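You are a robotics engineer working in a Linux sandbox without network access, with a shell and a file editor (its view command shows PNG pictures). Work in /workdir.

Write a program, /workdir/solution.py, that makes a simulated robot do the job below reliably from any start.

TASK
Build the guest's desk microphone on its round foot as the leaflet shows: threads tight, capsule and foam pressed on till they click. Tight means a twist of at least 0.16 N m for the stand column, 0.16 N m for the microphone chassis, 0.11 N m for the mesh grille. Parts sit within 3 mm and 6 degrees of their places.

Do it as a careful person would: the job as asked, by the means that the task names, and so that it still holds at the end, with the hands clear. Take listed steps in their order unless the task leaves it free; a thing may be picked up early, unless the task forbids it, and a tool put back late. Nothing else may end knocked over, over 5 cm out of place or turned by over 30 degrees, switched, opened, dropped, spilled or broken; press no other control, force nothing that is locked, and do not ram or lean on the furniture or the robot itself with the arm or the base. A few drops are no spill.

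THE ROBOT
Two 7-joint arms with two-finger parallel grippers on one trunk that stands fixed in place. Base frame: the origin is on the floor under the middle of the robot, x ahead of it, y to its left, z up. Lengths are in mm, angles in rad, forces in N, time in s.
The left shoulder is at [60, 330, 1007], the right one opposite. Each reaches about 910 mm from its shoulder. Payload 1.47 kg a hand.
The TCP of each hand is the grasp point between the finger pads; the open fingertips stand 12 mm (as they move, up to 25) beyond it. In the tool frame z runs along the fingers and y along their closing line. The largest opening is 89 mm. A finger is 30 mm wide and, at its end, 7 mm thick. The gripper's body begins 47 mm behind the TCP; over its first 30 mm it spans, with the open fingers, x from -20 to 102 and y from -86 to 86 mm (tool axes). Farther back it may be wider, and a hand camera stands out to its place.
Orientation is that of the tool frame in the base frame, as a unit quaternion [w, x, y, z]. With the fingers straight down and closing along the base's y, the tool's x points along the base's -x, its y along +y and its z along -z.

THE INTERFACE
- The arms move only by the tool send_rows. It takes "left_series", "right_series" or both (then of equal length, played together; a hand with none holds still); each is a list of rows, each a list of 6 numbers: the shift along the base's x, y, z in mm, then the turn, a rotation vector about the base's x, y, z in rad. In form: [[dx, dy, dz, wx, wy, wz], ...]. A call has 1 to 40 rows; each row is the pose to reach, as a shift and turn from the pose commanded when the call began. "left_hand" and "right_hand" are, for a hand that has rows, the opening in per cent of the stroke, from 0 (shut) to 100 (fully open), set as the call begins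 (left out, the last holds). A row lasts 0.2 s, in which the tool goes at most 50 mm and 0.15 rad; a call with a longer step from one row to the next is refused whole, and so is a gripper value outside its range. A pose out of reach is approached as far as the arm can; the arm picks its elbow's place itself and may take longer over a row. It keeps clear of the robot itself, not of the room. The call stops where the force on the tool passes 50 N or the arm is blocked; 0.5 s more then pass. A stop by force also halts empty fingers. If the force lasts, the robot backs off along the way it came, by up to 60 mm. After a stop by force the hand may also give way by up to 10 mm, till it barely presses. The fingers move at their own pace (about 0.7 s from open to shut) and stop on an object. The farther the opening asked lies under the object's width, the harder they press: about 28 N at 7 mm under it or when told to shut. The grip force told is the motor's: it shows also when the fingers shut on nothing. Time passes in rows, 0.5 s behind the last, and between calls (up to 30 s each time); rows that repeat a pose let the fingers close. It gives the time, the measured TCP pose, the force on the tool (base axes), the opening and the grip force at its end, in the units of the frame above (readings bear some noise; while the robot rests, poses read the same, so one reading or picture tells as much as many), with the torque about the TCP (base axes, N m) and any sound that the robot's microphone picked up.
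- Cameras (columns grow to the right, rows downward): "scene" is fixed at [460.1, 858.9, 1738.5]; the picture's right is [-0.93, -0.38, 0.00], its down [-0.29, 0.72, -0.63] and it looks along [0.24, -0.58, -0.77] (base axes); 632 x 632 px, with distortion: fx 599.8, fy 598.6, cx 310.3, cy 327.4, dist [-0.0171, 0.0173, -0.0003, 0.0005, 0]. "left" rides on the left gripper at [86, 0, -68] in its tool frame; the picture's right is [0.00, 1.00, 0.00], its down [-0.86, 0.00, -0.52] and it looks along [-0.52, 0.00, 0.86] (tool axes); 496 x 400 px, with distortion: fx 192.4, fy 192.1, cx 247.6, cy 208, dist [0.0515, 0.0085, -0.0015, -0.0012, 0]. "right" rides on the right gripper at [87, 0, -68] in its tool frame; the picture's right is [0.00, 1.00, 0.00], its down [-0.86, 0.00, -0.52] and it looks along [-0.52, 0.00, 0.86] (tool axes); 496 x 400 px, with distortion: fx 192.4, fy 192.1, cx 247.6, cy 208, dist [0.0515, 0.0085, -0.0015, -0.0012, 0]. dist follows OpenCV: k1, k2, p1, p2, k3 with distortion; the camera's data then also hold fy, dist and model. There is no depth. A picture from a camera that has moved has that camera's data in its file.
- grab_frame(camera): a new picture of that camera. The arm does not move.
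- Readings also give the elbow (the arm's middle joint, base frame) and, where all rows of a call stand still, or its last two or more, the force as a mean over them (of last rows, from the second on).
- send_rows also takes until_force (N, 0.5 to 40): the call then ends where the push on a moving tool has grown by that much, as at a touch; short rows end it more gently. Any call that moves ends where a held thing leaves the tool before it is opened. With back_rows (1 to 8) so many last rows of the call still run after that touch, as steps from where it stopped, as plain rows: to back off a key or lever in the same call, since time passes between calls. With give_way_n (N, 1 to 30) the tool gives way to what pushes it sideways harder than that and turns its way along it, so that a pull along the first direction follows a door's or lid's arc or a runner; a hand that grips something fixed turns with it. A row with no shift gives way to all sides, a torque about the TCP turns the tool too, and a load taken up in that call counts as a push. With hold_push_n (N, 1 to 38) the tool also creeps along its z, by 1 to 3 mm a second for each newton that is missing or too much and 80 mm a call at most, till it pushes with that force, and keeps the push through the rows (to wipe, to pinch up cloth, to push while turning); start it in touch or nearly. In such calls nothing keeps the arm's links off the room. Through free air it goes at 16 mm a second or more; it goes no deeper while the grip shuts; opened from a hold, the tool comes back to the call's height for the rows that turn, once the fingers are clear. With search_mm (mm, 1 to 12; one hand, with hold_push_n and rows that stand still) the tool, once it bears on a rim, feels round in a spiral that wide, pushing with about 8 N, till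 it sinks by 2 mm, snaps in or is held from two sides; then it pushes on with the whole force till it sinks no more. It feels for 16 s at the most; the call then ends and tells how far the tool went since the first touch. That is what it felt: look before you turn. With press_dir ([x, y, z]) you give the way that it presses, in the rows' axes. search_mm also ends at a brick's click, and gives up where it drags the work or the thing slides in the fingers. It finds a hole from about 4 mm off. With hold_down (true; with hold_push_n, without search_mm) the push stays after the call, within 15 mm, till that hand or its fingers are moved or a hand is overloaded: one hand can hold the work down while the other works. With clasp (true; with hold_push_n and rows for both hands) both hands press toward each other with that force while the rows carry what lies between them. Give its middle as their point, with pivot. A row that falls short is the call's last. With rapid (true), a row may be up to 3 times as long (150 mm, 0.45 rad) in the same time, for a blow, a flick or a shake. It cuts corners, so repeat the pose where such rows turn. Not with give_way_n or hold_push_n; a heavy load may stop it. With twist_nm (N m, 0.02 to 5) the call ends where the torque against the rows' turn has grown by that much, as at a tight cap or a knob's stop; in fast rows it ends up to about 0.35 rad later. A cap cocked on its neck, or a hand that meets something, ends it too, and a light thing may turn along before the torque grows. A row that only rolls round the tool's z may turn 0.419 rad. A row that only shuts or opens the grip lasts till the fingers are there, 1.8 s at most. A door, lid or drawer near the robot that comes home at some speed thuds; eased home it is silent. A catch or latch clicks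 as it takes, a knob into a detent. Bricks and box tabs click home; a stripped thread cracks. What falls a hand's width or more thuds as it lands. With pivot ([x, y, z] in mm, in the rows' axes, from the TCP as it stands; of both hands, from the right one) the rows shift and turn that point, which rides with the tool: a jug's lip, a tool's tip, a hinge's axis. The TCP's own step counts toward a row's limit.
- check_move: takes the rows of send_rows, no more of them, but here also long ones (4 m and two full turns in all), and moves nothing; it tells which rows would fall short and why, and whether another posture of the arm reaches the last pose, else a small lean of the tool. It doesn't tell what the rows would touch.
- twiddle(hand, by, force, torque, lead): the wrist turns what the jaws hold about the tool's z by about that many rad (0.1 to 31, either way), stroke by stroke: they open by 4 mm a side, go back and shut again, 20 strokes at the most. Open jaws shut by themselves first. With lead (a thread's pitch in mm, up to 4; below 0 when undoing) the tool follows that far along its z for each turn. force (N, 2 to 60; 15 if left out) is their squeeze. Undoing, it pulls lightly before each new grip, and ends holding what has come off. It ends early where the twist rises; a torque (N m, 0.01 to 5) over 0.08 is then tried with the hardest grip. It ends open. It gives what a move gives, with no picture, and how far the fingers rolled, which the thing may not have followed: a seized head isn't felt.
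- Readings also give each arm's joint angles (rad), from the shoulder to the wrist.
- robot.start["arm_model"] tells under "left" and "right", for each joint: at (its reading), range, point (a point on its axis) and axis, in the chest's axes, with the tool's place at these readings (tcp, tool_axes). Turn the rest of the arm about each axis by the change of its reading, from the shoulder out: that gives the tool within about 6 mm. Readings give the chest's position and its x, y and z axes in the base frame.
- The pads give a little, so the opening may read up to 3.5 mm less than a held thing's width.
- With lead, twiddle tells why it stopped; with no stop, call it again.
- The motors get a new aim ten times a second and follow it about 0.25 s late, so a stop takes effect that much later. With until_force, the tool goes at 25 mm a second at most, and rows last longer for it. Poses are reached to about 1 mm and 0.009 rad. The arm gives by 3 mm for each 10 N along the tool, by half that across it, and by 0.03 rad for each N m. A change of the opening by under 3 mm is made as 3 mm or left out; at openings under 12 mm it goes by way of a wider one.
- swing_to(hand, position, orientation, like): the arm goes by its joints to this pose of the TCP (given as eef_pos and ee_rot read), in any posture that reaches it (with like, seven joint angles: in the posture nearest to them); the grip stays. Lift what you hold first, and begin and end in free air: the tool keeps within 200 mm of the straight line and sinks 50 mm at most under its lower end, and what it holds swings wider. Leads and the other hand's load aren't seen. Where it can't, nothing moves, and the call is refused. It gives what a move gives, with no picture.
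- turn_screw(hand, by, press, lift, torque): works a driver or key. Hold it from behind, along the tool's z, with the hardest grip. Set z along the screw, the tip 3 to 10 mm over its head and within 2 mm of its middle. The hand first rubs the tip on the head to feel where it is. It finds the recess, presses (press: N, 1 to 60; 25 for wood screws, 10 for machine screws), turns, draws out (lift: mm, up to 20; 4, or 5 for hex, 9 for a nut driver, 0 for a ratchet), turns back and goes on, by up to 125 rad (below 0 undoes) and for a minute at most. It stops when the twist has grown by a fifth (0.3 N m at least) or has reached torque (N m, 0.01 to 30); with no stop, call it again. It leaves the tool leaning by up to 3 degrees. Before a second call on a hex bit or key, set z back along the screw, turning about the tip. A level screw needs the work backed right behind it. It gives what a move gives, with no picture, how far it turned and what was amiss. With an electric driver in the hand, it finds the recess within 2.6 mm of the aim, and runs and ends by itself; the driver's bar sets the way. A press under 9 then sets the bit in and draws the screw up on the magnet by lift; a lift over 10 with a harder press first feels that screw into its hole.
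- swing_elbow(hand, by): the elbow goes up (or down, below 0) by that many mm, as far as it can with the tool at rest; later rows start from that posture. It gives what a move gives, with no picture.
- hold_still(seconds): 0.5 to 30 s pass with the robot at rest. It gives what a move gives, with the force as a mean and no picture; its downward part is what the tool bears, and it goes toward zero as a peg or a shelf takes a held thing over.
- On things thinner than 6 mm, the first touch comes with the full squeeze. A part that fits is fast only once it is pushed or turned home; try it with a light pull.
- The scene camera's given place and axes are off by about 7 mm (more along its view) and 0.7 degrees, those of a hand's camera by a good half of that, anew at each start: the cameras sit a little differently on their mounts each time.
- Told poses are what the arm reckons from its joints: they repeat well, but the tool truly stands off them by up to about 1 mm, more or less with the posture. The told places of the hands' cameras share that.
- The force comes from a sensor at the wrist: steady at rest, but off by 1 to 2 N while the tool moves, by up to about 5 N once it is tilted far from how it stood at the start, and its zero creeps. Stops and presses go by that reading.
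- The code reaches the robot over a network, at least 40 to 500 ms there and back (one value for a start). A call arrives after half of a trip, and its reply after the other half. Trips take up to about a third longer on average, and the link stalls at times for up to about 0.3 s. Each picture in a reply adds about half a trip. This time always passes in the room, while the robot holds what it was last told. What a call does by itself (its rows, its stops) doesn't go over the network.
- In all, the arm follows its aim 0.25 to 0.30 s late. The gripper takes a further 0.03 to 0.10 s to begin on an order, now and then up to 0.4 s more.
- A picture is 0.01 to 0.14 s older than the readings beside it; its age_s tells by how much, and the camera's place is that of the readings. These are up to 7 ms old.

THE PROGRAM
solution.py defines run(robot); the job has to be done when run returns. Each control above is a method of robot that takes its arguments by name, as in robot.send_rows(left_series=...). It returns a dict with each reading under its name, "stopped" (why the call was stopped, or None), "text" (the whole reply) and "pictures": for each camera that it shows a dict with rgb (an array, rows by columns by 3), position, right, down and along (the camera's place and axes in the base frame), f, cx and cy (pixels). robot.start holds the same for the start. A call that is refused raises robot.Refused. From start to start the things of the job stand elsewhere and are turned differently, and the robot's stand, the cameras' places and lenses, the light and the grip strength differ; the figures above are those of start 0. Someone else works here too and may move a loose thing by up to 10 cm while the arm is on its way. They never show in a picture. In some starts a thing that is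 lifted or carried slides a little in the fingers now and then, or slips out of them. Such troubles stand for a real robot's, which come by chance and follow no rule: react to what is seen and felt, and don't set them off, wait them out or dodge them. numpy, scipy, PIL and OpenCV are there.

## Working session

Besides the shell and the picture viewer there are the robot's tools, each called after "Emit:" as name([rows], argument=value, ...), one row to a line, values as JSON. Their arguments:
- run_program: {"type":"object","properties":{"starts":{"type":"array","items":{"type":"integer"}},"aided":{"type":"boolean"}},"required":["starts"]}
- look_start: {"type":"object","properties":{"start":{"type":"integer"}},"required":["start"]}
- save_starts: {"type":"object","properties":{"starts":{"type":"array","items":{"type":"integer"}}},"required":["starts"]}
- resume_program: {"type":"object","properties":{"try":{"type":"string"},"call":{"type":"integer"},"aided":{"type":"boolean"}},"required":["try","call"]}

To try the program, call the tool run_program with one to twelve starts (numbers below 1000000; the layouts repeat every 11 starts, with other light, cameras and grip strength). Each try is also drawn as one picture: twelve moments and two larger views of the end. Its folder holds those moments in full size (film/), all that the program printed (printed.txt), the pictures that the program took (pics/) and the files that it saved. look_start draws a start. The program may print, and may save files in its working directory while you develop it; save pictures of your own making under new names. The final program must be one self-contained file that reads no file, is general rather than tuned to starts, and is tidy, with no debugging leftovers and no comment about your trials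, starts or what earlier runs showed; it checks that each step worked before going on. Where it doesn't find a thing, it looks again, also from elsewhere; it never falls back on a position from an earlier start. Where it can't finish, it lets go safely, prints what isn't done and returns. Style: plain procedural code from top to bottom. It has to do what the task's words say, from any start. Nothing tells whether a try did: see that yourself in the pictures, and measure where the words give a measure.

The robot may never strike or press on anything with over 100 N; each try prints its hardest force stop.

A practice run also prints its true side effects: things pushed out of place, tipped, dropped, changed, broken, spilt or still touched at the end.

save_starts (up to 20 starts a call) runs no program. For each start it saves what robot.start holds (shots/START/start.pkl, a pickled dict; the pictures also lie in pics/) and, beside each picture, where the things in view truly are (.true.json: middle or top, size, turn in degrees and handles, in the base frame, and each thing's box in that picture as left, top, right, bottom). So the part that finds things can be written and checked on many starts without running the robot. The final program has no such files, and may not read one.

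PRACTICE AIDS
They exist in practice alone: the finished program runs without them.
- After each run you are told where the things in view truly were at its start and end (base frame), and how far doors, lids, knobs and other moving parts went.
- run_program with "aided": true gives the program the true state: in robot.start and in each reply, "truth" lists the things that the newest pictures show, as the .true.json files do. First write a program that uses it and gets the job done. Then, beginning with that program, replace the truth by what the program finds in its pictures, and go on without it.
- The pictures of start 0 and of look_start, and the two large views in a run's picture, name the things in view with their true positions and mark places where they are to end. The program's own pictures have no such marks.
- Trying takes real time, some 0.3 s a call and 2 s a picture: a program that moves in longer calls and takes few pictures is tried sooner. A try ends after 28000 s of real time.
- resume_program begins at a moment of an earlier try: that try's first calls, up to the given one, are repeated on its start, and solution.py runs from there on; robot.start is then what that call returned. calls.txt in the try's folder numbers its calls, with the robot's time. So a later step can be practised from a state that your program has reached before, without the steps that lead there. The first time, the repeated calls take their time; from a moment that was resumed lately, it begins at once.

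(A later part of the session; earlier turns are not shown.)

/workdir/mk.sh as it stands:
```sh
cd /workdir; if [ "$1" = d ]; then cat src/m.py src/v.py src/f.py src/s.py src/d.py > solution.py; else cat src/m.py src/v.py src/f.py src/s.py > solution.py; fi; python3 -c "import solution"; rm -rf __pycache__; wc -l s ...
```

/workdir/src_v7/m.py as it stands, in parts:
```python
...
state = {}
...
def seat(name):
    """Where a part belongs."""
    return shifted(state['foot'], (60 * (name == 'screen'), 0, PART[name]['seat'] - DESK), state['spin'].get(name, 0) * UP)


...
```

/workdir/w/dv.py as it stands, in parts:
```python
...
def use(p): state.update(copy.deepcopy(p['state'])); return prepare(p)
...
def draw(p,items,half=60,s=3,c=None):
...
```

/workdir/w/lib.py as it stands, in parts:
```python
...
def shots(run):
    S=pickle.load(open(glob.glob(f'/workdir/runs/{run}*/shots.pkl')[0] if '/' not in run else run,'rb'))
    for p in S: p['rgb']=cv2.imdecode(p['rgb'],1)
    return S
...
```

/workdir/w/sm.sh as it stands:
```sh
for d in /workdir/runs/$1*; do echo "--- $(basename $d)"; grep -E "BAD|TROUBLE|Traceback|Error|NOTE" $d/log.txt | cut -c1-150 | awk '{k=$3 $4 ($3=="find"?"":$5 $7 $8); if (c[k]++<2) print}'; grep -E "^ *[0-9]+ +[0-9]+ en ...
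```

```bash
cd /workdir && grep -v "   \. " runs/040_start77/log.txt | cut -c1-220; grep "   \. " runs/040_start77/log.txt | tail -22 | cut -c1-200; cat w/dv.py | head -50
```

```text
   0   796 ===== screen
   7   819 work [0] [667.4   0.8 750. ] [ 1.4  0.8 -0.  -0.2]
  11   825 find screen [1, 2] 0.48 [ 0.2 -0.3 -0.1  0.3] 
  15   837 hold screen 9.2 [0.1 0.4] [-83.   0. 203.] [0.  0.2 0.  0.3]
  22   853 work [3, 4] [667.6   0.6 750. ] [ 1.6  0.6 -0.  -0.2]
  22   853 plug [-81.8  -0.9 204.1] [ 2.2 -0.2 38.4] [-0.6 -0.9] [ 0.4 -1.5 -0.6 -0.7]
  27   863 lowered [ 0.2  0.3 -0.4] <screen 1 -60 z770 y-90 t0> True
  34   872 lean 6 [0.5 1.8] <screen 0 -58 z770 y-90 t1>
  46   892 lean 8 [0.9 0.2] <screen 1 -60 z770 y-90 t0>
  47   897 SAY The microphone is built. <screen 1 -60 z770 y-90 t0>
  51   906 end <foot 666 0 z750 y-90 t0> <ring 0 -1 z770 y-39 t0> <column 0 0 z780 y-128 t0> <cube -1 0 z780 y-89 t0> <mount 0 1 z842 y-89 t0> <chassis 0 0 z850 y-87 t0>  <sleeve 1 0 z870 y-97 t0>  <grille 0 0 z934 y-112
  26   858    . plug_in/lower/nudge l 6 [653.  -60.1 994.4] F [ 0.7 -0.3  0.2] 0.02 w 9.2 q [0.4 0.9 0.5] <screen 0 -60 z775 y-90 t0>  
  27   861    . plug_in/lower/nudge l 7 [653.3 -60.4 989. ] F [0.5 0.  1.4] 0.01 w 9.2 q [0.4 0.9 0.4] <screen 1 -60 z770 y-90 t0>  ['stopped in row 7 (left hand): the force ']
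  28   863    . rest/fit/fit_screen l 6 [653.4 -60.3 989. ] F [0.7 0.5 0.6] -0.02 w 12.8 q [0.4 0.9 0.4] <screen 0 -61 z770 y-90 t1>  
  29   865    . fit_screen/let_go/grip l 1 [653.4 -60.3 989. ] F [0.8 0.5 0.9] -0.02 w 16.8 q [0.4 0.9 0.4] <screen 0 -62 z770 y-90 t1>  
  30   866    . fit/fit_screen/nudge l 5 [ 627.6  -60.3 1043.1] F [ 0.3 -0.4  1. ] 0.04 w 16.8 q [0.3 1.  0.5] <screen 0 -58 z770 y-90 t1>  
  31   868    . look_at_screen/travel/move l 2 [ 566.5  -59.3 1009.5] F [ 0.1 -0.1  0.8] 0.02 w 16.8 q [0.2 0.8 0.6] <screen 0 -58 z770 y-90 t1>  
  32   870    . look_at_screen/travel/move r 7 [ 657.2 -209.8  974.8] F [ 0.8 -0.7  0.4] 0.09 w 60.5 q [ 0.9  1.3 -2. ] <screen 0 -58 z770 y-90 t1>  
  35   872    . fit_screen/set_upright/move l 2 [ 630.2  -57.6 1038.4] F [0.4 0.1 1. ] -0.01 w 20.8 q [0.3 1.  0.5] <screen 0 -58 z770 y-90 t1>  
  36   875    . set_upright/descend/move l 12 [653.6 -54.9 986.8] F [ 0.5 -0.2  0.9] 0.03 w 20.8 q [0.4 0.9 0.4] <screen 0 -58 z770 y-90 t1>  
  37   879    . descend/settle/nudge l 1 [653.4 -56.3 987.3] F [ 0.6 -0.3  0.9] 0.03 w 20.8 q [0.4 0.9 0.4] <screen 0 -58 z770 y-90 t1>  
  38   880    . fit_screen/set_upright/grip l 1 [653.4 -56.7 987.2] F [ 0.5 -1.2  1.1] 0.01 w 9.2 q [0.4 0.9 0.4] <screen 0 -58 z770 y-90 t1>  
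  39   881    . fit_screen/set_upright/move l 5 [653.2 -59.2 987.4] F [ 0.  -0.6  1.2] 0.01 w 9.2 q [0.4 0.9 0.4] <screen 0 -59 z770 y-90 t0>  
  40   883    . rest/fit/fit_screen l 6 [653.1 -59.  987.2] F [0.1 0.  0.8] 0.02 w 12.8 q [0.4 0.9 0.4] <screen 1 -60 z770 y-90 t0>  
  41   885    . fit_screen/let_go/grip l 1 [653.1 -59.  987.2] F [ 0.1 -0.2  0.7] 0.02 w 16.8 q [0.4 0.9 0.4] <screen 1 -60 z770 y-90 t0>  
  42   886    . fit/fit_screen/nudge l 5 [ 626.9  -58.9 1041.1] F [0.7 0.2 0.6] 0.0 w 16.8 q [0.3 1.  0.5] <screen 1 -60 z770 y-90 t0>  
  43   888    . look_at_screen/travel/move l 2 [ 566.9  -59.5 1010. ] F [ 0.3 -0.3  0.3] 0.03 w 16.8 q [0.2 0.8 0.6] <screen 1 -60 z770 y-90 t0>  
  44   890    . look_at_screen/travel/move r 1 [ 656.4 -209.6  975. ] F [ 0.2 -0.9  0.5] 0.03 w 60.5 q [ 0.9  1.3 -2. ] <screen 1 -60 z770 y-90 t0>  
  47   892    . withdraw/travel/move l 11 [430.1 330.  999.9] F [0.8 0.1 0.6] 0.02 w 16.8 q [ 0.3  1.  -0.2] <screen 1 -60 z770 y-90 t0>  
  48   897    . free_hand/nudge l 3 [ 429.2  329.7 1029.9] F [ 0.1 -0.1  0.5] 0.02 w 16.8 q [ 0.3  1.1 -0.2] <screen 1 -60 z770 y-90 t0>  
  49   899    . withdraw/travel/move l 1 [ 429.9  329.7 1000.4] F [ 1.2 -0.3  0.7] 0.02 w 16.8 q [ 0.3  1.  -0.2] <screen 1 -60 z770 y-90 t0>  
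  50   900    . free_hand/nudge r 4 [ 655.6 -209.3 1030.1] F [ 0.3 -0.6  0.2] 0.05 w 60.5 q [ 0.9  1.3 -1.9] <screen 1 -60 z770 y-90 t0>  
  51   902    . withdraw/travel/move r 13 [ 430.1 -330.1 1000.5] F [-0.1 -0.5  0. ] 0.01 w 60.5 q [ 0.2  1.  -0.2] <screen 1 -60 z770 y-90 t0>  
from lib import *
import sys, time, copy
np.set_printoptions(precision=2,suppress=True,linewidth=200)
for f in ('m','v','f','s'): exec(open(f'/workdir/src/{f}.py').read())
OLD=['015_start24']+[f'016_start{i}' for i in (22,23,25,26,27,28,29,30,31,32)]
def runs(*pre): return [os.path.basename(d) for p in pre for d in sorted(glob.glob(f'/workdir/runs/{p}*')) if os.path.exists(d+'/shots.pkl')]
def reset(): state.update(mount={h:np.zeros(6) for h in SIDE},white={h:np.ones(3) for h in SIDE},trays={},foot=None,loose={},built=[],held=None,far=2000.,spin={})
reset()
def use(p): state.update(copy.deepcopy(p['state'])); return prepare(p)
def tplace(p,n):
    t=p['truth'][n]; return standing(*t['centre'][:2],np.radians(t['yaw']),t['foot_top_z'][0])
def err(p,n,pl):
    if pl is None or n not in p['truth']: return np.full(4,np.nan)
    t=p['truth'][n]; c=pl[1]+pl[0][:,2]*(PART[n]['height']/2 if n in PART else 22)
    return np.r_[c-t['centre'],np.degrees(wrap(heading(pl)-np.radians(t['yaw']),PERIOD.get(n,2*np.pi))) if n in PERIOD or n=='foot' else 0]
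def draw(p,items,half=60,s=3,c=None):
    P=[project(p,edges(p,SHAPE[n] if isinstance(n,str) else n,pl)[0]@pl[0].T+pl[1]) for n,pl in items if pl]
    if c is None: c=((P[0].min(0)+P[0].max(0))/2) if len(P[0]) else np.array([248,200])
    M=np.array([[s,0,-(c[0]-half)*s],[0,s,-(c[1]-half)*s]],float)
    im=cv2.warpAffine(p['rgb'],M,(int(2*half*s),int(2*half*s)),flags=cv2.INTER_CUBIC)
    for q in np.vstack(P):
        u,v=np.round(M@[*q,1]).astype(int)
        if 0<=u<im.shape[1] and 0<=v<im.shape[0]: im[v:v+2,u:u+2]=(255,0,255)
    return im
```

```bash
cd /workdir/w && cat > t40.py <<'E'
from dv import *
S=shots('040_start77')
ims=[]
for i in (5,6):
    p=use(S[i]); ims.append(draw(p,[('screen',seat('screen')),('foot',state['foot'])],half=200,s=1.5,c=np.array([248,200])))
cv2.imwrite('/workdir/w/o.png',np.hstack(ims)[...,::-1])
E
python3 t40.py
```

```text
(no output)
```

View /workdir/w/o.png

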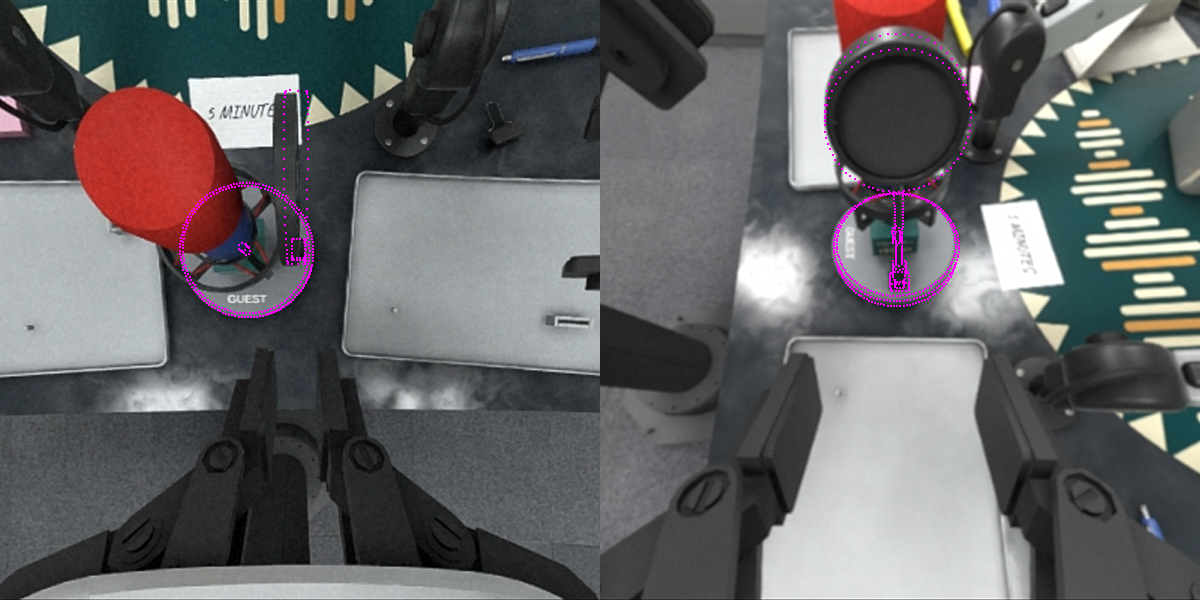

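```bash
cd /workdir && cp -r src src_v8 && sh mk.sh d
```

```text
1512 solution.py
```

Emit:
run_program(starts=[83,84,85,86,87,88,89,90,91,92,93], aided=true)

```text
start 83: the program ran to its end; ended at 410 s after 191 calls; force stops 0; side effects: none; picture: runs/041_start83/film.png
truly, at the start (base frame, mm): damper ring middle [570.0, 209.0, 759.0], turned -86.0 degrees; logo cube middle [555.0, 419.0, 772.0], turned -86.0 degrees; shock mount middle [653.0, 386.0, 775.0], turned -86.0 degrees; preamp board middle [563.0, -330.0, 781.0], turned -88.0 degrees; body sleeve middle [558.0, -230.0, 786.0], turned -88.0 degrees; pop screen middle [685.0, 211.0, 868.0], turned -86.0 degrees; stand column middle [563.0, 314.0, 795.0], turned -86.0 degrees; microphone chassis middle [554.0, -130.0, 798.0], turned -88.0 degrees; microphone capsule middle [654.0, -126.0, 769.0], turned -88.0 degrees; mesh grille middle [658.0, -226.0, 779.0], turned -88.0 degrees; foam windscreen middle [662.0, -326.0, 781.0], turned -88.0 degrees; stand parts tray middle [617.0, 323.0, 762.0], turned -86.0 degrees; microphone parts tray middle [608.0, -228.0, 758.0], turned -88.0 degrees; guest boom swivel middle [804.0, 221.0, 847.0], turned to -0.0 degrees (shut 0.0, open 40.0); round stand foot middle [670.0, 50.0, 772.0], turned -90.0 degrees; highlighter middle [802.0, 469.0, 758.0], turned 8.0 degrees
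truly, at the end (base frame, mm): damper ring middle [578.0, 50.0, 775.0], turned -22.0 degrees; logo cube middle [555.0, 419.0, 772.0], turned -86.0 degrees; shock mount middle [653.0, 386.0, 775.0], turned -86.0 degrees; preamp board middle [563.0, -330.0, 781.0], turned -88.0 degrees; body sleeve middle [558.0, -230.0, 786.0], turned -88.0 degrees; pop screen middle [685.0, 211.0, 868.0], turned -86.0 degrees; stand column middle [563.0, 314.0, 795.0], turned -86.0 degrees; microphone chassis middle [554.0, -130.0, 798.0], turned -88.0 degrees; microphone capsule middle [654.0, -126.0, 769.0], turned -88.0 degrees; mesh grille middle [658.0, -226.0, 779.0], turned -88.0 degrees; foam windscreen middle [662.0, -326.0, 781.0], turned -88.0 degrees; stand parts tray middle [617.0, 323.0, 762.0], turned -86.0 degrees; microphone parts tray middle [608.0, -228.0, 758.0], turned -88.0 degrees; guest fader middle [640.0, -585.0, 788.0], slid to 60.0 (shut 0.0, open 60.0); round stand foot middle [577.0, 50.0, 772.0], turned -91.0 degrees; guest boom swivel middle [804.0, 221.0, 847.0], turned to -0.0 degrees (shut 0.0, open 40.0)
truly, parts that move: guest boom swivel turns from 0 (shut) to 40 (open) degrees: -0 at the start, -0 to -0 on the way, -0 at the end; host boom swivel turns from 0 (shut) to 40 (open) degrees: -0 at the start, -0 to -0 on the way, -0 at the end; guest fader slides from 0 (shut) to 60 (open) mm: 60 at the start, 60 to 60 on the way, 60 at the end; guest mute button slides from 0 (shut) to 2 (open) mm: -0 at the start, -0 to -0 on the way, -0 at the end; host fader slides from 0 (shut) to 60 (open) mm: 60 at the start, 60 to 60 on the way, 60 at the end; dial turns from 0 (shut) to 355 (open) degrees: 0 at the start, 0 to 0 on the way, 0 at the end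; guest boom arm turns from 0 (shut) to 45 (open) degrees: -0 at the start, -0 to -0 on the way, -0 at the end

start 84: the program ran to its end; ended at 769 s after 498 calls; force stops 0; side effects: none; picture: runs/041_start84/film.png
truly, at the start (base frame, mm): damper ring middle [506.0, 204.0, 759.0], turned -91.0 degrees; logo cube middle [508.0, 414.0, 772.0], turned -91.0 degrees; shock mount middle [602.0, 373.0, 775.0], turned -91.0 degrees; preamp board middle [508.0, -350.0, 781.0], turned -96.0 degrees; body sleeve middle [517.0, -250.0, 786.0], turned -96.0 degrees; pop screen middle [620.0, 196.0, 868.0], turned -91.0 degrees; stand column middle [507.0, 309.0, 795.0], turned -91.0 degrees; microphone chassis middle [527.0, -151.0, 798.0], turned -96.0 degrees; microphone capsule middle [627.0, -161.0, 769.0], turned -96.0 degrees; mesh grille middle [616.0, -260.0, 779.0], turned -96.0 degrees; foam windscreen middle [606.0, -360.0, 781.0], turned -96.0 degrees; microphone parts tray middle [567.0, -255.0, 758.0], turned -96.0 degrees; round stand foot middle [620.0, 50.0, 772.0], turned -90.0 degrees; host boom swivel middle [764.0, -137.0, 847.0], turned to -0.0 degrees (shut 0.0, open 40.0); stand parts tray middle [562.0, 313.0, 762.0], turned -91.0 degrees; binder clip middle [760.0, -240.0, 758.0], turned -70.0 degrees
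truly, at the end (base frame, mm): logo cube middle [615.0, 47.0, 798.0], turned -92.0 degrees; shock mount middle [615.0, 47.0, 863.0], turned -88.0 degrees; body sleeve middle [615.0, 47.0, 902.0], turned -97.0 degrees; pop screen middle [615.0, -13.0, 884.0], turned -90.0 degrees; stand column middle [615.0, 47.0, 821.0], turned -135.0 degrees; microphone chassis middle [615.0, 47.0, 894.0], turned -90.0 degrees; mesh grille middle [615.0, 47.0, 959.0], turned -113.0 degrees; foam windscreen middle [615.0, 47.0, 967.0], turned -95.0 degrees; stand parts tray middle [562.0, 313.0, 762.0], turned -91.0 degrees; microphone parts tray middle [568.0, -255.0, 758.0], turned -96.0 degrees; guest fader middle [590.0, -585.0, 788.0], slid to 60.0 (shut 0.0, open 60.0); guest boom swivel middle [754.0, 221.0, 847.0], turned to -0.0 degrees (shut 0.0, open 40.0); guest mute button middle [622.0, -585.0, 783.0], slid to -0.0 (shut 0.0, open 2.0); host fader middle [590.0, -635.0, 788.0], slid to 60.0 (shut 0.0, open 60.0); binder clip middle [760.0, -240.0, 758.0], turned -70.0 degrees; memory card middle [746.0, -402.0, 751.0], turned -98.0 degrees
truly, parts that move: host boom swivel turns from 0 (shut) to 40 (open) degrees: -0 at the start, -0 to -0 on the way, -0 at the end; guest boom swivel turns from 0 (shut) to 40 (open) degrees: -0 at the start, -0 to -0 on the way, -0 at the end; guest fader slides from 0 (shut) to 60 (open) mm: 60 at the start, 60 to 60 on the way, 60 at the end; guest mute button slides from 0 (shut) to 2 (open) mm: -0 at the start, -0 to -0 on the way, -0 at the end; guest gain knob turns from 0 (shut) to 270 (open) degrees: 135 at the start, 135 to 135 on the way, 135 at the end; dial turns from 0 (shut) to 355 (open) degrees: 0 at the start, 0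 to 0 on the way, 0 at the end; host fader slides from 0 (shut) to 60 (open) mm: 60 at the start, 60 to 60 on the way, 60 at the end

start 85: the program ran to its end; ended at 896 s after 468 calls; force stops 0; side effects: none; picture: runs/041_start85/film.png
truly, at the start (base frame, mm): damper ring middle [570.0, 240.0, 759.0], turned -95.0 degrees; logo cube middle [589.0, 449.0, 772.0], turned -95.0 degrees; shock mount middle [680.0, 400.0, 775.0], turned -95.0 degrees; preamp board middle [576.0, -337.0, 781.0], turned -85.0 degrees; body sleeve middle [565.0, -238.0, 786.0], turned -85.0 degrees; pop screen middle [684.0, 222.0, 868.0], turned -95.0 degrees; stand column middle [579.0, 344.0, 795.0], turned -95.0 degrees; microphone chassis middle [556.0, -138.0, 798.0], turned -85.0 degrees; microphone capsule middle [656.0, -129.0, 769.0], turned -85.0 degrees; mesh grille middle [665.0, -229.0, 779.0], turned -85.0 degrees; foam windscreen middle [674.0, -328.0, 781.0], turned -85.0 degrees; microphone parts tray middle [615.0, -233.0, 758.0], turned -85.0 degrees; stand parts tray middle [635.0, 344.0, 762.0], turned -95.0 degrees; round stand foot middle [670.0, 50.0, 772.0], turned -90.0 degrees; host boom swivel middle [814.0, -137.0, 847.0], turned to -0.0 degrees (shut 0.0, open 40.0); guest boom swivel middle [804.0, 221.0, 847.0], turned to -0.0 degrees (shut 0.0, open 40.0)
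truly, at the end (base frame, mm): logo cube middle [664.0, 53.0, 798.0], turned -89.0 degrees; shock mount middle [665.0, 53.0, 863.0], turned -88.0 degrees; body sleeve middle [665.0, 53.0, 902.0], turned -85.0 degrees; pop screen middle [666.0, -5.0, 884.0], turned -90.0 degrees; microphone chassis middle [665.0, 54.0, 894.0], turned -93.0 degrees; foam windscreen middle [665.0, 54.0, 967.0], turned -86.0 degrees; stand parts tray middle [635.0, 344.0, 762.0], turned -95.0 degrees; microphone parts tray middle [617.0, -233.0, 758.0], turned -84.0 degrees; guest fader middle [640.0, -585.0, 788.0], slid to 60.0 (shut 0.0, open 60.0); guest boom swivel middle [804.0, 221.0, 847.0], turned to -0.0 degrees (shut 0.0, open 40.0); host fader middle [640.0, -635.0, 788.0], slid to 60.0 (shut 0.0, open 60.0); round stand foot middle [665.0, 54.0, 772.0], turned -90.0 degrees; binder clip middle [810.0, -240.0, 758.0], turned -70.0 degrees; memory card middle [796.0, -402.0, 751.0], turned -98.0 degrees
truly, parts that move: host boom swivel turns from 0 (shut) to 40 (open) degrees: -0 at the start, -0 to -0 on the way, -0 at the end; guest boom swivel turns from 0 (shut) to 40 (open) degrees: -0 at the start, -0 to -0 on the way, -0 at the end; guest fader slides from 0 (shut) to 60 (open) mm: 60 at the start, 60 to 60 on the way, 60 at the end; guest mute button slides from 0 (shut) to 2 (open) mm: -0 at the start, -0 to -0 on the way, -0 at the end; host fader slides from 0 (shut) to 60 (open) mm: 60 at the start, 60 to 60 on the way, 60 at the end; dial turns from 0 (shut) to 355 (open) degrees: 0 at the start, 0 to 0 on the way, 0 at the end

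start 86: the program ran to its end; ended at 995 s after 505 calls; force stops 0; side effects: none; picture: runs/041_start86/film.png
truly, at the start (base frame, mm): damper ring middle [563.0, 117.0, 759.0], turned -94.0 degrees; logo cube middle [579.0, 326.0, 772.0], turned -94.0 degrees; shock mount middle [670.0, 279.0, 775.0], turned -94.0 degrees; preamp board middle [563.0, -419.0, 781.0], turned -88.0 degrees; body sleeve middle [559.0, -319.0, 786.0], turned -88.0 degrees; pop screen middle [677.0, 101.0, 868.0], turned -94.0 degrees; stand column middle [571.0, 222.0, 795.0], turned -94.0 degrees; microphone chassis middle [556.0, -219.0, 798.0], turned -88.0 degrees; microphone capsule middle [656.0, -216.0, 769.0], turned -88.0 degrees; mesh grille middle [659.0, -316.0, 779.0], turned -88.0 degrees; foam windscreen middle [662.0, -416.0, 781.0], turned -88.0 degrees; stand parts tray middle [626.0, 223.0, 762.0], turned -94.0 degrees; round stand foot middle [670.0, -50.0, 772.0], turned -90.0 degrees; guest boom swivel middle [804.0, 121.0, 847.0], turned to -0.0 degrees (shut 0.0, open 40.0); microphone parts tray middle [609.0, -317.0, 758.0], turned -88.0 degrees
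truly, at the end (base frame, mm): logo cube middle [663.0, -47.0, 798.0], turned -92.0 degrees; shock mount middle [664.0, -47.0, 863.0], turned -90.0 degrees; body sleeve middle [663.0, -46.0, 902.0], turned -95.0 degrees; pop screen middle [664.0, -105.0, 884.0], turned -90.0 degrees; stand column middle [664.0, -47.0, 821.0], turned -136.0 degrees; microphone chassis middle [664.0, -47.0, 894.0], turned -83.0 degrees; foam windscreen middle [664.0, -47.0, 967.0], turned -89.0 degrees; microphone parts tray middle [611.0, -318.0, 758.0], turned -88.0 degrees; stand parts tray middle [626.0, 223.0, 762.0], turned -94.0 degrees; dial middle [680.0, 580.0, 798.0], turned to 0.0 degrees (shut 0.0, open 355.0); kitchen timer middle [680.0, 580.0, 767.0], turned -80.0 degrees; host boom swivel middle [814.0, -237.0, 847.0], turned to -0.0 degrees (shut 0.0, open 40.0); round stand foot middle [664.0, -47.0, 772.0], turned -90.0 degrees; binder clip middle [810.0, -340.0, 758.0], turned -70.0 degrees; highlighter middle [802.0, 369.0, 758.0], turned 8.0 degrees; highlighter cap middle [796.0, 416.0, 759.0], turned 8.0 degrees
truly, parts that move: guest boom swivel turns from 0 (shut) to 40 (open) degrees: -0 at the start, -0 to -0 on the way, -0 at the end; dial turns from 0 (shut) to 355 (open) degrees: 0 at the start, 0 to 0 on the way, 0 at the end; host boom swivel turns from 0 (shut) to 40 (open) degrees: -0 at the start, -0 to -0 on the way, -0 at the end; guest fader slides from 0 (shut) to 60 (open) mm: 60 at the start, 60 to 60 on the way, 60 at the end; guest mute button slides from 0 (shut) to 2 (open) mm: -0 at the start, -0 to -0 on the way, -0 at the end

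start 87: the program ran to its end; ended at 936 s after 498 calls; force stops 0; side effects: none; picture: runs/041_start87/film.png
truly, at the start (base frame, mm): damper ring middle [612.0, 182.0, 759.0], turned -85.0 degrees; logo cube middle [596.0, 392.0, 772.0], turned -85.0 degrees; shock mount middle [694.0, 359.0, 775.0], turned -85.0 degrees; preamp board middle [629.0, -396.0, 781.0], turned -87.0 degrees; body sleeve middle [623.0, -296.0, 786.0], turned -87.0 degrees; pop screen middle [728.0, 184.0, 868.0], turned -85.0 degrees; stand column middle [604.0, 287.0, 795.0], turned -85.0 degrees; microphone chassis middle [618.0, -196.0, 798.0], turned -87.0 degrees; microphone capsule middle [718.0, -191.0, 769.0], turned -87.0 degrees; mesh grille middle [723.0, -291.0, 779.0], turned -87.0 degrees; foam windscreen middle [727.0, -391.0, 781.0], turned -87.0 degrees; stand parts tray middle [659.0, 296.0, 762.0], turned -85.0 degrees; round stand foot middle [720.0, 0.0, 772.0], turned -90.0 degrees; music fader middle [630.0, -735.0, 788.0], slid to 0.0 (shut 0.0, open 60.0)
truly, at the end (base frame, mm): logo cube middle [716.0, 5.0, 798.0], turned -90.0 degrees; shock mount middle [717.0, 4.0, 863.0], turned -90.0 degrees; body sleeve middle [717.0, 5.0, 902.0], turned -90.0 degrees; pop screen middle [717.0, -56.0, 884.0], turned -90.0 degrees; microphone chassis middle [717.0, 5.0, 894.0], turned -82.0 degrees; foam windscreen middle [717.0, 5.0, 967.0], turned 47.0 degrees; stand parts tray middle [659.0, 296.0, 762.0], turned -85.0 degrees; microphone parts tray middle [675.0, -294.0, 758.0], turned -87.0 degrees
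truly, parts that move: music fader slides from 0 (shut) to 60 (open) mm: 0 at the start, 0 to 0 on the way, 0 at the end; dial turns from 0 (shut) to 355 (open) degrees: 0 at the start, 0 to 0 on the way, 0 at the end; guest fader slides from 0 (shut) to 60 (open) mm: 60 at the start, 60 to 60 on the way, 60 at the end; guest mute button slides from 0 (shut) to 2 (open) mm: -0 at the start, -0 to -0 on the way, -0 at the end; guest boom swivel turns from 0 (shut) to 40 (open) degrees: -0 at the start, -0 to -0 on the way, -0 at the end; host fader slides from 0 (shut) to 60 (open) mm: 60 at the start, 60 to 60 on the way, 60 at the end; host boom swivel turns from 0 (shut) to 40 (open) degrees: -0 at the start, -0 to -0 on the way, -0 at the end

start 88: the program ran to its end; ended at 910 s after 444 calls; force stops 0; side effects: none; picture: runs/041_start88/film.png
truly, at the start (base frame, mm): damper ring middle [583.0, 150.0, 759.0], turned -87.0 degrees; logo cube middle [572.0, 360.0, 772.0], turned -87.0 degrees; shock mount middle [669.0, 325.0, 775.0], turned -87.0 degrees; preamp board middle [580.0, -376.0, 781.0], turned -95.0 degrees; body sleeve middle [587.0, -276.0, 786.0], turned -95.0 degrees; pop screen middle [698.0, 149.0, 868.0], turned -87.0 degrees; stand column middle [577.0, 255.0, 795.0], turned -87.0 degrees; microphone chassis middle [596.0, -177.0, 798.0], turned -95.0 degrees; microphone capsule middle [695.0, -185.0, 769.0], turned -95.0 degrees; mesh grille middle [687.0, -285.0, 779.0], turned -95.0 degrees; foam windscreen middle [679.0, -384.0, 781.0], turned -95.0 degrees; stand parts tray middle [632.0, 263.0, 762.0], turned -87.0 degrees; round stand foot middle [670.0, 0.0, 772.0], turned -90.0 degrees; microphone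 parts tray middle [637.0, -281.0, 758.0], turned -95.0 degrees; guest boom swivel middle [804.0, 171.0, 847.0], turned to -0.0 degrees (shut 0.0, open 40.0)
truly, at the end (base frame, mm): logo cube middle [664.0, 8.0, 798.0], turned -89.0 degrees; shock mount middle [662.0, 8.0, 863.0], turned -90.0 degrees; body sleeve middle [663.0, 9.0, 902.0], turned -96.0 degrees; pop screen middle [664.0, -51.0, 884.0], turned -89.0 degrees; microphone chassis middle [663.0, 8.0, 894.0], turned -87.0 degrees; foam windscreen middle [663.0, 8.0, 967.0], turned -93.0 degrees; microphone parts tray middle [638.0, -281.0, 758.0], turned -94.0 degrees; stand parts tray middle [632.0, 263.0, 762.0], turned -87.0 degrees; guest fader middle [640.0, -635.0, 788.0], slid to 60.0 (shut 0.0, open 60.0); guest boom swivel middle [804.0, 171.0, 847.0], turned to -0.0 degrees (shut 0.0, open 40.0); host boom swivel middle [814.0, -187.0, 847.0], turned to -0.0 degrees (shut 0.0, open 40.0); dial middle [680.0, 630.0, 798.0], turned to 0.0 degrees (shut 0.0, open 355.0); binder clip middle [810.0, -290.0, 758.0], turned -70.0 degrees; guest mute button middle [672.0, -635.0, 783.0], slid to -0.0 (shut 0.0, open 2.0)
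truly, parts that move: guest boom swivel turns from 0 (shut) to 40 (open) degrees: -0 at the start, -0 to -0 on the way, -0 at the end; dial turns from 0 (shut) to 355 (open) degrees: 0 at the start, 0 to 0 on the way, 0 at the end; guest fader slides from 0 (shut) to 60 (open) mm: 60 at the start, 60 to 60 on the way, 60 at the end; guest mute button slides from 0 (shut) to 2 (open) mm: -0 at the start, -0 to -0 on the way, -0 at the end; host boom swivel turns from 0 (shut) to 40 (open) degrees: -0 at the start, -0 to -0 on the way, -0 at the end; guest gain knob turns from 0 (shut) to 270 (open) degrees: 135 at the start, 135 to 135 on the way, 135 at the end

start 89: the program ran to its end; ended at 879 s after 453 calls; force stops 0; side effects: none; picture: runs/041_start89/film.png
truly, at the start (base frame, mm): damper ring middle [569.0, 247.0, 759.0], turned -92.0 degrees; logo cube middle [575.0, 457.0, 772.0], turned -92.0 degrees; shock mount middle [669.0, 414.0, 775.0], turned -92.0 degrees; preamp board middle [591.0, -312.0, 781.0], turned -91.0 degrees; body sleeve middle [591.0, -212.0, 786.0], turned -91.0 degrees; pop screen middle [683.0, 236.0, 868.0], turned -92.0 degrees; stand column middle [572.0, 352.0, 795.0], turned -92.0 degrees; microphone chassis middle [593.0, -112.0, 798.0], turned -91.0 degrees; microphone capsule middle [693.0, -114.0, 769.0], turned -91.0 degrees; mesh grille middle [691.0, -214.0, 779.0], turned -91.0 degrees; foam windscreen middle [690.0, -314.0, 781.0], turned -91.0 degrees; music fader middle [580.0, -685.0, 788.0], slid to 0.0 (shut 0.0, open 60.0); host fader middle [640.0, -635.0, 788.0], slid to 60.0 (shut 0.0, open 60.0); guest fader middle [640.0, -585.0, 788.0], slid to 60.0 (shut 0.0,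 open 60.0); host mute button middle [672.0, -635.0, 783.0], slid to -0.0 (shut 0.0, open 2.0); jingle button middle [672.0, -685.0, 783.0], slid to -0.0 (shut 0.0, open 2.0)
truly, at the end (base frame, mm): logo cube middle [664.0, 56.0, 798.0], turned -90.0 degrees; shock mount middle [665.0, 56.0, 863.0], turned -91.0 degrees; body sleeve middle [665.0, 57.0, 902.0], turned -92.0 degrees; pop screen middle [665.0, -2.0, 884.0], turned -90.0 degrees; stand column middle [665.0, 56.0, 821.0], turned -134.0 degrees; microphone chassis middle [665.0, 56.0, 894.0], turned -92.0 degrees; foam windscreen middle [665.0, 56.0, 967.0], turned -90.0 degrees; stand parts tray middle [627.0, 355.0, 762.0], turned -92.0 degrees; microphone parts tray middle [643.0, -213.0, 758.0], turned -91.0 degrees; guest fader middle [640.0, -585.0, 788.0], slid to 60.0 (shut 0.0, open 60.0); guest mute button middle [672.0, -585.0, 783.0], slid to -0.0 (shut 0.0, open 2.0); guest boom swivel middle [804.0, 221.0, 847.0], turned to -0.0 degrees (shut 0.0, open 40.0); host fader middle [640.0, -635.0, 788.0], slid to 60.0 (shut 0.0, open 60.0); round stand foot middle [665.0, 56.0, 772.0], turned -90.0 degrees; guest gain knob middle [713.0, -585.0, 789.0], turned to 135.0 degrees (shut 0.0, open 270.0); music fader middle [580.0, -685.0, 788.0], slid to 0.0 (shut 0.0, open 60.0)
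truly, parts that move: music fader slides from 0 (shut) to 60 (open) mm: 0 at the start, 0 to 0 on the way, 0 at the end; host fader slides from 0 (shut) to 60 (open) mm: 60 at the start, 60 to 60 on the way, 60 at the end; guest fader slides from 0 (shut) to 60 (open) mm: 60 at the start, 60 to 60 on the way, 60 at the end; host mute button slides from 0 (shut) to 2 (open) mm: -0 at the start, -0 to -0 on the way, -0 at the end; jingle button slides from 0 (shut) to 2 (open) mm: -0 at the start, -0 to -0 on the way, -0 at the end; guest mute button slides from 0 (shut) to 2 (open) mm: -0 at the start, -0 to -0 on the way, -0 at the end; guest boom swivel turns from 0 (shut) to 40 (open) degrees: -0 at the start, -0 to -0 on the way, -0 at the end; host boom swivel turns from 0 (shut) to 40 (open) degrees: -0 at the start, -0 to -0 on the way, -0 at the end

start 90: the program ran to its end; ended at 910 s after 450 calls; force stops 0; side effects: none; picture: runs/041_start90/film.png
truly, at the start (base frame, mm): damper ring middle [534.0, 164.0, 759.0], turned -85.0 degrees; logo cube middle [516.0, 373.0, 772.0], turned -85.0 degrees; shock mount middle [614.0, 341.0, 775.0], turned -85.0 degrees; preamp board middle [524.0, -373.0, 781.0], turned -94.0 degrees; body sleeve middle [530.0, -274.0, 786.0], turned -94.0 degrees; pop screen middle [649.0, 166.0, 868.0], turned -85.0 degrees; stand column middle [525.0, 269.0, 795.0], turned -85.0 degrees; microphone chassis middle [538.0, -174.0, 798.0], turned -94.0 degrees; microphone capsule middle [638.0, -182.0, 769.0], turned -94.0 degrees; mesh grille middle [630.0, -281.0, 779.0], turned -94.0 degrees; foam windscreen middle [622.0, -381.0, 781.0], turned -94.0 degrees; stand parts tray middle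 [579.0, 278.0, 762.0], turned -85.0 degrees; microphone parts tray middle [580.0, -277.0, 758.0], turned -94.0 degrees; guest boom swivel middle [754.0, 171.0, 847.0], turned to -0.0 degrees (shut 0.0, open 40.0); round stand foot middle [620.0, 0.0, 772.0], turned -90.0 degrees; host boom swivel middle [764.0, -187.0, 847.0], turned to -0.0 degrees (shut 0.0, open 40.0)
truly, at the end (base frame, mm): damper ring middle [621.0, 0.0, 775.0], turned -87.0 degrees; logo cube middle [621.0, 1.0, 798.0], turned -91.0 degrees; shock mount middle [620.0, 1.0, 863.0], turned -90.0 degrees; body sleeve middle [620.0, 1.0, 902.0], turned -97.0 degrees; pop screen middle [619.0, -59.0, 884.0], turned -91.0 degrees; stand column middle [620.0, 1.0, 821.0], turned -135.0 degrees; foam windscreen middle [620.0, 1.0, 967.0], turned -94.0 degrees; microphone parts tray middle [582.0, -277.0, 758.0], turned -94.0 degrees; stand parts tray middle [579.0, 278.0, 762.0], turned -85.0 degrees; guest boom swivel middle [754.0, 171.0, 847.0], turned to -0.0 degrees (shut 0.0, open 40.0); host boom swivel middle [764.0, -187.0, 847.0], turned to -0.0 degrees (shut 0.0, open 40.0); binder clip middle [760.0, -290.0, 758.0], turned -70.0 degrees; guest fader middle [590.0, -635.0, 788.0], slid to 60.0 (shut 0.0, open 60.0); highlighter middle [752.0, 419.0, 758.0], turned 8.0 degrees; dial middle [630.0, 630.0, 798.0], turned to 0.0 degrees (shut 0.0, open 355.0); memory card middle [746.0, -452.0, 751.0], turned -98.0 degrees
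truly, parts that move: guest boom swivel turns from 0 (shut) to 40 (open) degrees: -0 at the start, -0 to -0 on the way, -0 at the end; host boom swivel turns from 0 (shut) to 40 (open) degrees: -0 at the start, -0 to -0 on the way, -0 at the end; dial turns from 0 (shut) to 355 (open) degrees: 0 at the start, 0 to 0 on the way, 0 at the end; guest fader slides from 0 (shut) to 60 (open) mm: 60 at the start, 60 to 60 on the way, 60 at the end; guest mute button slides from 0 (shut) to 2 (open) mm: -0 at the start, -0 to -0 on the way, -0 at the end

start 91: the program ran to its end; ended at 820 s after 464 calls; force stops 0; side effects: none; picture: runs/041_start91/film.png
truly, at the start (base frame, mm): damper ring middle [576.0, 193.0, 759.0], turned -94.0 degrees; logo cube middle [592.0, 402.0, 772.0], turned -94.0 degrees; shock mount middle [684.0, 355.0, 775.0], turned -94.0 degrees; preamp board middle [578.0, -397.0, 781.0], turned -84.0 degrees; body sleeve middle [566.0, -298.0, 786.0], turned -84.0 degrees; pop screen middle [690.0, 177.0, 868.0], turned -94.0 degrees; stand column middle [584.0, 298.0, 795.0], turned -94.0 degrees; microphone chassis middle [556.0, -198.0, 798.0], turned -84.0 degrees; microphone capsule middle [655.0, -188.0, 769.0], turned -84.0 degrees; mesh grille middle [666.0, -287.0, 779.0], turned -84.0 degrees; foam windscreen middle [676.0, -387.0, 781.0], turned -84.0 degrees; microphone parts tray middle [616.0, -293.0, 758.0], turned -84.0 degrees; host boom swivel middle [814.0, -187.0, 847.0], turned to -0.0 degrees (shut 0.0, open 40.0); stand parts tray middle [639.0, 298.0, 762.0], turned -94.0 degrees; binder clip middle [810.0, -290.0, 758.0], turned -70.0 degrees; memory card middle [796.0, -452.0, 751.0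], turned -98.0 degrees
truly, at the end (base frame, mm): logo cube middle [667.0, -4.0, 798.0], turned -91.0 degrees; shock mount middle [668.0, -4.0, 863.0], turned -93.0 degrees; body sleeve middle [668.0, -4.0, 902.0], turned -85.0 degrees; pop screen middle [667.0, -64.0, 884.0], turned -91.0 degrees; microphone chassis middle [668.0, -4.0, 894.0], turned -89.0 degrees; foam windscreen middle [668.0, -4.0, 967.0], turned -83.0 degrees; microphone parts tray middle [619.0, -292.0, 758.0], turned -83.0 degrees; stand parts tray middle [639.0, 298.0, 762.0], turned -94.0 degrees; guest fader middle [640.0, -635.0, 788.0], slid to 60.0 (shut 0.0, open 60.0); guest boom swivel middle [804.0, 171.0, 847.0], turned to -0.0 degrees (shut 0.0, open 40.0); host boom swivel middle [814.0, -187.0, 847.0], turned to -0.0 degrees (shut 0.0, open 40.0); dial middle [680.0, 630.0, 798.0], turned to 0.0 degrees (shut 0.0, open 355.0); binder clip middle [810.0, -290.0, 758.0], turned -70.0 degrees
truly, parts that move: host boom swivel turns from 0 (shut) to 40 (open) degrees: -0 at the start, -0 to -0 on the way, -0 at the end; dial turns from 0 (shut) to 355 (open) degrees: 0 at the start, 0 to 0 on the way, 0 at the end; guest boom swivel turns from 0 (shut) to 40 (open) degrees: -0 at the start, -0 to -0 on the way, -0 at the end; guest fader slides from 0 (shut) to 60 (open) mm: 60 at the start, 60 to 60 on the way, 60 at the end; guest mute button slides from 0 (shut) to 2 (open) mm: -0 at the start, -0 to -0 on the way, -0 at the end; guest gain knob turns from 0 (shut) to 270 (open) degrees: 135 at the start, 135 to 135 on the way, 135 at the end

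start 92: the program ran to its end; ended at 823 s after 485 calls; force stops 0; side effects: none; picture: runs/041_start92/film.png
truly, at the start (base frame, mm): damper ring middle [635.0, 113.0, 759.0], turned -89.0 degrees; logo cube middle [633.0, 323.0, 772.0], turned -89.0 degrees; shock mount middle [728.0, 284.0, 775.0], turned -89.0 degrees; preamp board middle [611.0, -454.0, 781.0], turned -88.0 degrees; body sleeve middle [606.0, -354.0, 786.0], turned -88.0 degrees; pop screen middle [750.0, 107.0, 868.0], turned -89.0 degrees; stand column middle [634.0, 218.0, 795.0], turned -89.0 degrees; microphone chassis middle [603.0, -254.0, 798.0], turned -88.0 degrees; microphone capsule middle [703.0, -251.0, 769.0], turned -88.0 degrees; mesh grille middle [706.0, -351.0, 779.0], turned -88.0 degrees; foam windscreen middle [709.0, -451.0, 781.0], turned -88.0 degrees
truly, at the end (base frame, mm): logo cube middle [717.0, -58.0, 798.0], turned -90.0 degrees; shock mount middle [717.0, -58.0, 863.0], turned -90.0 degrees; body sleeve middle [717.0, -57.0, 902.0], turned -92.0 degrees; pop screen middle [716.0, -117.0, 884.0], turned -91.0 degrees; stand column middle [716.0, -58.0, 821.0], turned -135.0 degrees; microphone chassis middle [716.0, -58.0, 894.0], turned -90.0 degrees; foam windscreen middle [716.0, -58.0, 967.0], turned -90.0 degrees; microphone parts tray middle [659.0, -353.0, 758.0], turned -88.0 degrees; stand parts tray middle [689.0, 224.0, 762.0], turned -89.0 degrees; dial middle [730.0, 580.0, 798.0], turned to 0.0 degrees (shut 0.0, open 355.0)
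truly, parts that move: dial turns from 0 (shut) to 355 (open) degrees: 0 at the start, 0 to 0 on the way, 0 at the end; host boom swivel turns from 0 (shut) to 40 (open) degrees: -0 at the start, -0 to -0 on the way, -0 at the end; guest boom swivel turns from 0 (shut) to 40 (open) degrees: -0 at the start, -0 to -0 on the way, -0 at the end; guest fader slides from 0 (shut) to 60 (open) mm: 60 at the start, 60 to 60 on the way, 60 at the end; guest mute button slides from 0 (shut) to 2 (open) mm: -0 at the start, -0 to -0 on the way, -0 at the end

start 93: the program ran to its end; ended at 1135 s after 636 calls; force stops 0; side effects: none; picture: runs/041_start93/film.png
truly, at the start (base frame, mm): damper ring middle [614.0, 232.0, 759.0], turned -88.0 degrees; logo cube middle [607.0, 442.0, 772.0], turned -88.0 degrees; shock mount middle [703.0, 405.0, 775.0], turned -88.0 degrees; preamp board middle [634.0, -333.0, 781.0], turned -93.0 degrees; body sleeve middle [638.0, -234.0, 786.0], turned -93.0 degrees; pop screen middle [729.0, 229.0, 868.0], turned -88.0 degrees; stand column middle [610.0, 337.0, 795.0], turned -88.0 degrees; microphone chassis middle [643.0, -134.0, 798.0], turned -93.0 degrees; microphone capsule middle [743.0, -139.0, 769.0], turned -93.0 degrees; mesh grille middle [738.0, -239.0, 779.0], turned -93.0 degrees; foam windscreen middle [732.0, -339.0, 781.0], turned -93.0 degrees; music fader middle [630.0, -685.0, 788.0], slid to 0.0 (shut 0.0, open 60.0); host fader middle [690.0, -635.0, 788.0], slid to 60.0 (shut 0.0, open 60.0); guest fader middle [690.0, -585.0, 788.0], slid to 60.0 (shut 0.0, open 60.0); host mute button middle [722.0, -635.0, 783.0], slid to -0.0 (shut 0.0, open 2.0); jingle button middle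 [722.0, -685.0, 783.0], slid to -0.0 (shut 0.0, open 2.0)
truly, at the end (base frame, mm): logo cube middle [588.0, 53.0, 798.0], turned -92.0 degrees; shock mount middle [587.0, 53.0, 863.0], turned -92.0 degrees; body sleeve middle [588.0, 52.0, 902.0], turned -95.0 degrees; pop screen middle [729.0, 230.0, 868.0], turned -88.0 degrees; stand column middle [588.0, 52.0, 821.0], turned -133.0 degrees; microphone chassis middle [588.0, 52.0, 894.0], turned -81.0 degrees; mesh grille middle [588.0, 52.0, 959.0], turned -111.0 degrees; foam windscreen middle [756.0, -252.0, 781.0], turned -81.0 degrees; stand parts tray middle [665.0, 344.0, 762.0], turned -88.0 degrees; microphone parts tray middle [690.0, -236.0, 758.0], turned -93.0 degrees; round stand foot middle [588.0, 52.0, 772.0], turned -91.0 degrees; guest fader middle [690.0, -585.0, 788.0], slid to 60.0 (shut 0.0, open 60.0); guest mute button middle [722.0, -585.0, 783.0], slid to -0.0 (shut 0.0, open 2.0)
truly, parts that move: music fader slides from 0 (shut) to 60 (open) mm: 0 at the start, 0 to 0 on the way, 0 at the end; host fader slides from 0 (shut) to 60 (open) mm: 60 at the start, 60 to 60 on the way, 60 at the end; guest fader slides from 0 (shut) to 60 (open) mm: 60 at the start, 60 to 60 on the way, 60 at the end; host mute button slides from 0 (shut) to 2 (open) mm: -0 at the start, -0 to -0 on the way, -0 at the end; jingle button slides from 0 (shut) to 2 (open) mm: -0 at the start, -0 to -0 on the way, -0 at the end; guest mute button slides from 0 (shut) to 2 (open) mm: -0 at the start, -0 to -0 on the way, -0 at the end; guest boom swivel turns from 0 (shut) to 40 (open) degrees: -0 at the start, -0 to -0 on the way, -0 at the end; host boom swivel turns from 0 (shut) to 40 (open) degrees: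 -0 at the start, -0 to -0 on the way, -0 at the end
```

```bash
cd /workdir && sh w/sm.sh 041
```

```text
--- 041_start83
  69   165 find column [24] 0.1 [ 11.8 -27.7   0.    0. ] BAD
  69   165 TROUBLE The column: it is no longer where it was seen. <column -14 264 z754 y-86 t0>
  83   194 find column [29] 0.09 [-13.9 -58.5   0.    0. ] BAD
  83   194 TROUBLE The column: it is no longer where it was seen. <column -14 264 z754 y-86 t0>
 119   264 TROUBLE The column: it stands out of reach. <column -14 264 z754 y-86 t0>
 133   285 TROUBLE The column: it is not to be seen standing anywhere. <column -14 264 z754 y-86 t0>
 187   404 TROUBLE Stopped: the column could not be fitted. Not fitted: column, cube, mount, chassis, board, sleeve, capsule, grille, foam, screen. <c
 191   410 end foot 577 50 z750 y-91 ring 1 0 z770 column -14 264 z754 y-86 cube -22 369 z754 y-86 mount 76 336 z754 y-86 chassis -23 -180 z754 y-88 board -14 -380 z754 y-88 t3 sleeve -19 -280 z754 capsule 77 -176 z754 grille 81 -276 z754 foam 85 -376 z754 screen 108 161 z754 y-86 t2 cpu 152
--- 041_start84
 498   769 end foot 615 47 z750 y-90 ring 0 -1 z770 column z780 y-135 cube z780 y-92 mount z842 y-88 chassis z850 y-90 board 0 -1 z876 y-90 sleeve z870 capsule z932 grille z934 foam z940 screen 0 -60 z770 y-90 cpu 128
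--- 041_start85
  21    38 find board [4, 5, 6, 7] 0.04 [197.2 -53.6  -4.1 -28.5] BAD
  49   121 find board [4, 5, 6, 7] 0.06 [196.  -44.5  -4.1  24.6] BAD
 468   896 end foot 665 54 z750 y-90 ring -1 -1 z770 column z780 y-138 cube -1 -1 z780 y-89 mount 0 -1 z842 y-88 chassis z850 y-93 board 0 -1 z876 y-93 sleeve 0 -1 z870 capsule z932 grille z934 foam z940 screen 1 -59 z770 y-90 t1 cpu 155
--- 041_start86
  21    40 find board [4, 5, 6, 7] 0.05 [206.8 -45.4  -4.1  43.4] BAD
  49   127 find board [4, 5, 6, 7] 0.06 [210.7 -56.2  -4.1  38.7] BAD
 190   413 find chassis [40] 0.27 [ 0.9 -5.   0.   0.9] BAD
 505   995 end foot 664 -47 z750 y-90 ring 0 -1 z770 column z780 y-136 cube -1 0 z780 y-92 mount z842 y-90 chassis z850 y-83 board -1 0 z876 y-83 sleeve -1 1 z870 capsule z932 grille z934 foam z940 screen 0 -58 z770 y-90 t1 cpu 155
--- 041_start87
  12    20 find screen [0, 1, 2, 3] 0.36 [-5.9  2.   0.  -6. ] BAD
  12    20 find column [0, 1, 2, 3] 0.03 [ 36.8 -51.2   0.    0. ] BAD
  12    20 find column [0, 1, 2, 3] 0.03 [ 36.9 -51.    0.    0. ] BAD
  65   157 find board [12, 13, 14, 15] 0.22 [ 1.8  0.6 -0.  -6.4] BAD
  91   228 TROUBLE The column: it is no longer where it was seen. <column -13 285 z754 y-85 t0>
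 498   936 end foot 717 5 z750 y-90 ring 0 -1 z770 column z780 y-126 cube -1 0 z780 y-90 mount 0 -1 z842 y-90 chassis z850 y-82 board -1 0 z876 y-82 sleeve z870 capsule z932 grille z934 foam z940 screen 0 -61 z770 y-90 cpu 156
--- 041_start88
  21    44 find board [4, 5, 6, 7] 0.08 [-1.7  7.  -0.1  2.6] BAD
  21    44 find board [4, 5, 6, 7] 0.07 [187.2 -42.5  -4.1  38.9] BAD
 324   660 find grille [59] 0.37 [-2.2  2.3 -0.1  0. ] BAD
 326   663 find grille [59, 60] 0.38 [-1.9  2.6 -0.4  0. ] BAD
 444   909 end foot 663 8 z750 y-89 ring 0 -1 z770 column z780 y-126 cube 1 0 z780 y-89 mount -1 0 z842 y-90 chassis z850 y-87 board -1 0 z876 y-87 sleeve 0 1 z870 capsule z932 grille z934 foam z940 screen 1 -59 z770 y-89 cpu 162
--- 041_start89
 453   879 end foot 665 56 z750 y-90 ring 0 -1 z770 column z780 y-134 cube -1 0 z780 y-90 mount z842 y-91 chassis z850 y-92 board -1 0 z876 y-92 sleeve 0 1 z870 capsule z932 grille z934 foam z940 screen 0 -58 z770 y-90 t1 cpu 144
--- 041_start90
  21    41 find board [4, 5, 6, 7] 0.03 [207.9 -66.7  -4.  -41.9] BAD
  42   118 find board [4, 5, 6, 7] 0.04 [215.  -70.   -4.1 -38.8] BAD
 450   909 end foot 620 1 z750 y-91 ring 1 -1 z770 column z780 y-135 cube 1 0 z780 y-91 mount z842 y-90 chassis z850 y-97 board z876 y-98 sleeve z870 capsule z932 grille z934 foam z940 screen -1 -60 z770 y-91 cpu 161
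--- 041_start91
  21    35 find board [4, 5, 6, 7] 0.06 [193.6 -34.1  -4.   32.2] BAD
  49   117 find board [4, 5, 6, 7] 0.07 [193.5 -32.2  -4.1  24.5] BAD
 464   820 end foot 668 -4 z750 y-91 ring z770 column z780 y-131 cube -1 0 z780 y-91 mount z842 y-93 chassis z850 y-89 board 0 1 z876 y-89 sleeve z870 capsule z932 grille z934 foam z940 screen -1 -60 z770 y-91 cpu 154
--- 041_start92
 485   823 end foot 716 -58 z750 y-91 ring 0 -1 z770 column z780 y-135 cube 1 0 z780 y-90 mount 1 0 z842 y-90 chassis z850 y-90 board z876 y-90 sleeve 1 1 z870 capsule z932 grille z934 foam z940 screen 0 -59 z770 y-91 cpu 140
--- 041_start93
 401   688 find foam [64, 65] 0.19 [-14.6 -71.2   0.    0. ] BAD
 414   708 TROUBLE The foam: the arm fell short of its goal. <foam 0 -20 z998 y-139 t1>
 443   762 TROUBLE The foam: the arm fell short of its goal. <foam -21 1 z999 y-142 t1>
 626  1114 TROUBLE Stopped: the foam could not be fitted. Not fitted: foam, screen. <foam -1 -20 z999 y-133 t0>
 636  1135 end foot 588 52 z750 y-91 ring 0 -1 z770 column z780 y-133 cube 0 1 z780 y-92 mount -1 1 z842 y-92 chassis z850 y-81 board -1 1 z876 y-81 sleeve z870 capsule z932 grille z934 foam 168 -304 z754 screen 141 178 z754 y-88 t2 cpu 143
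```

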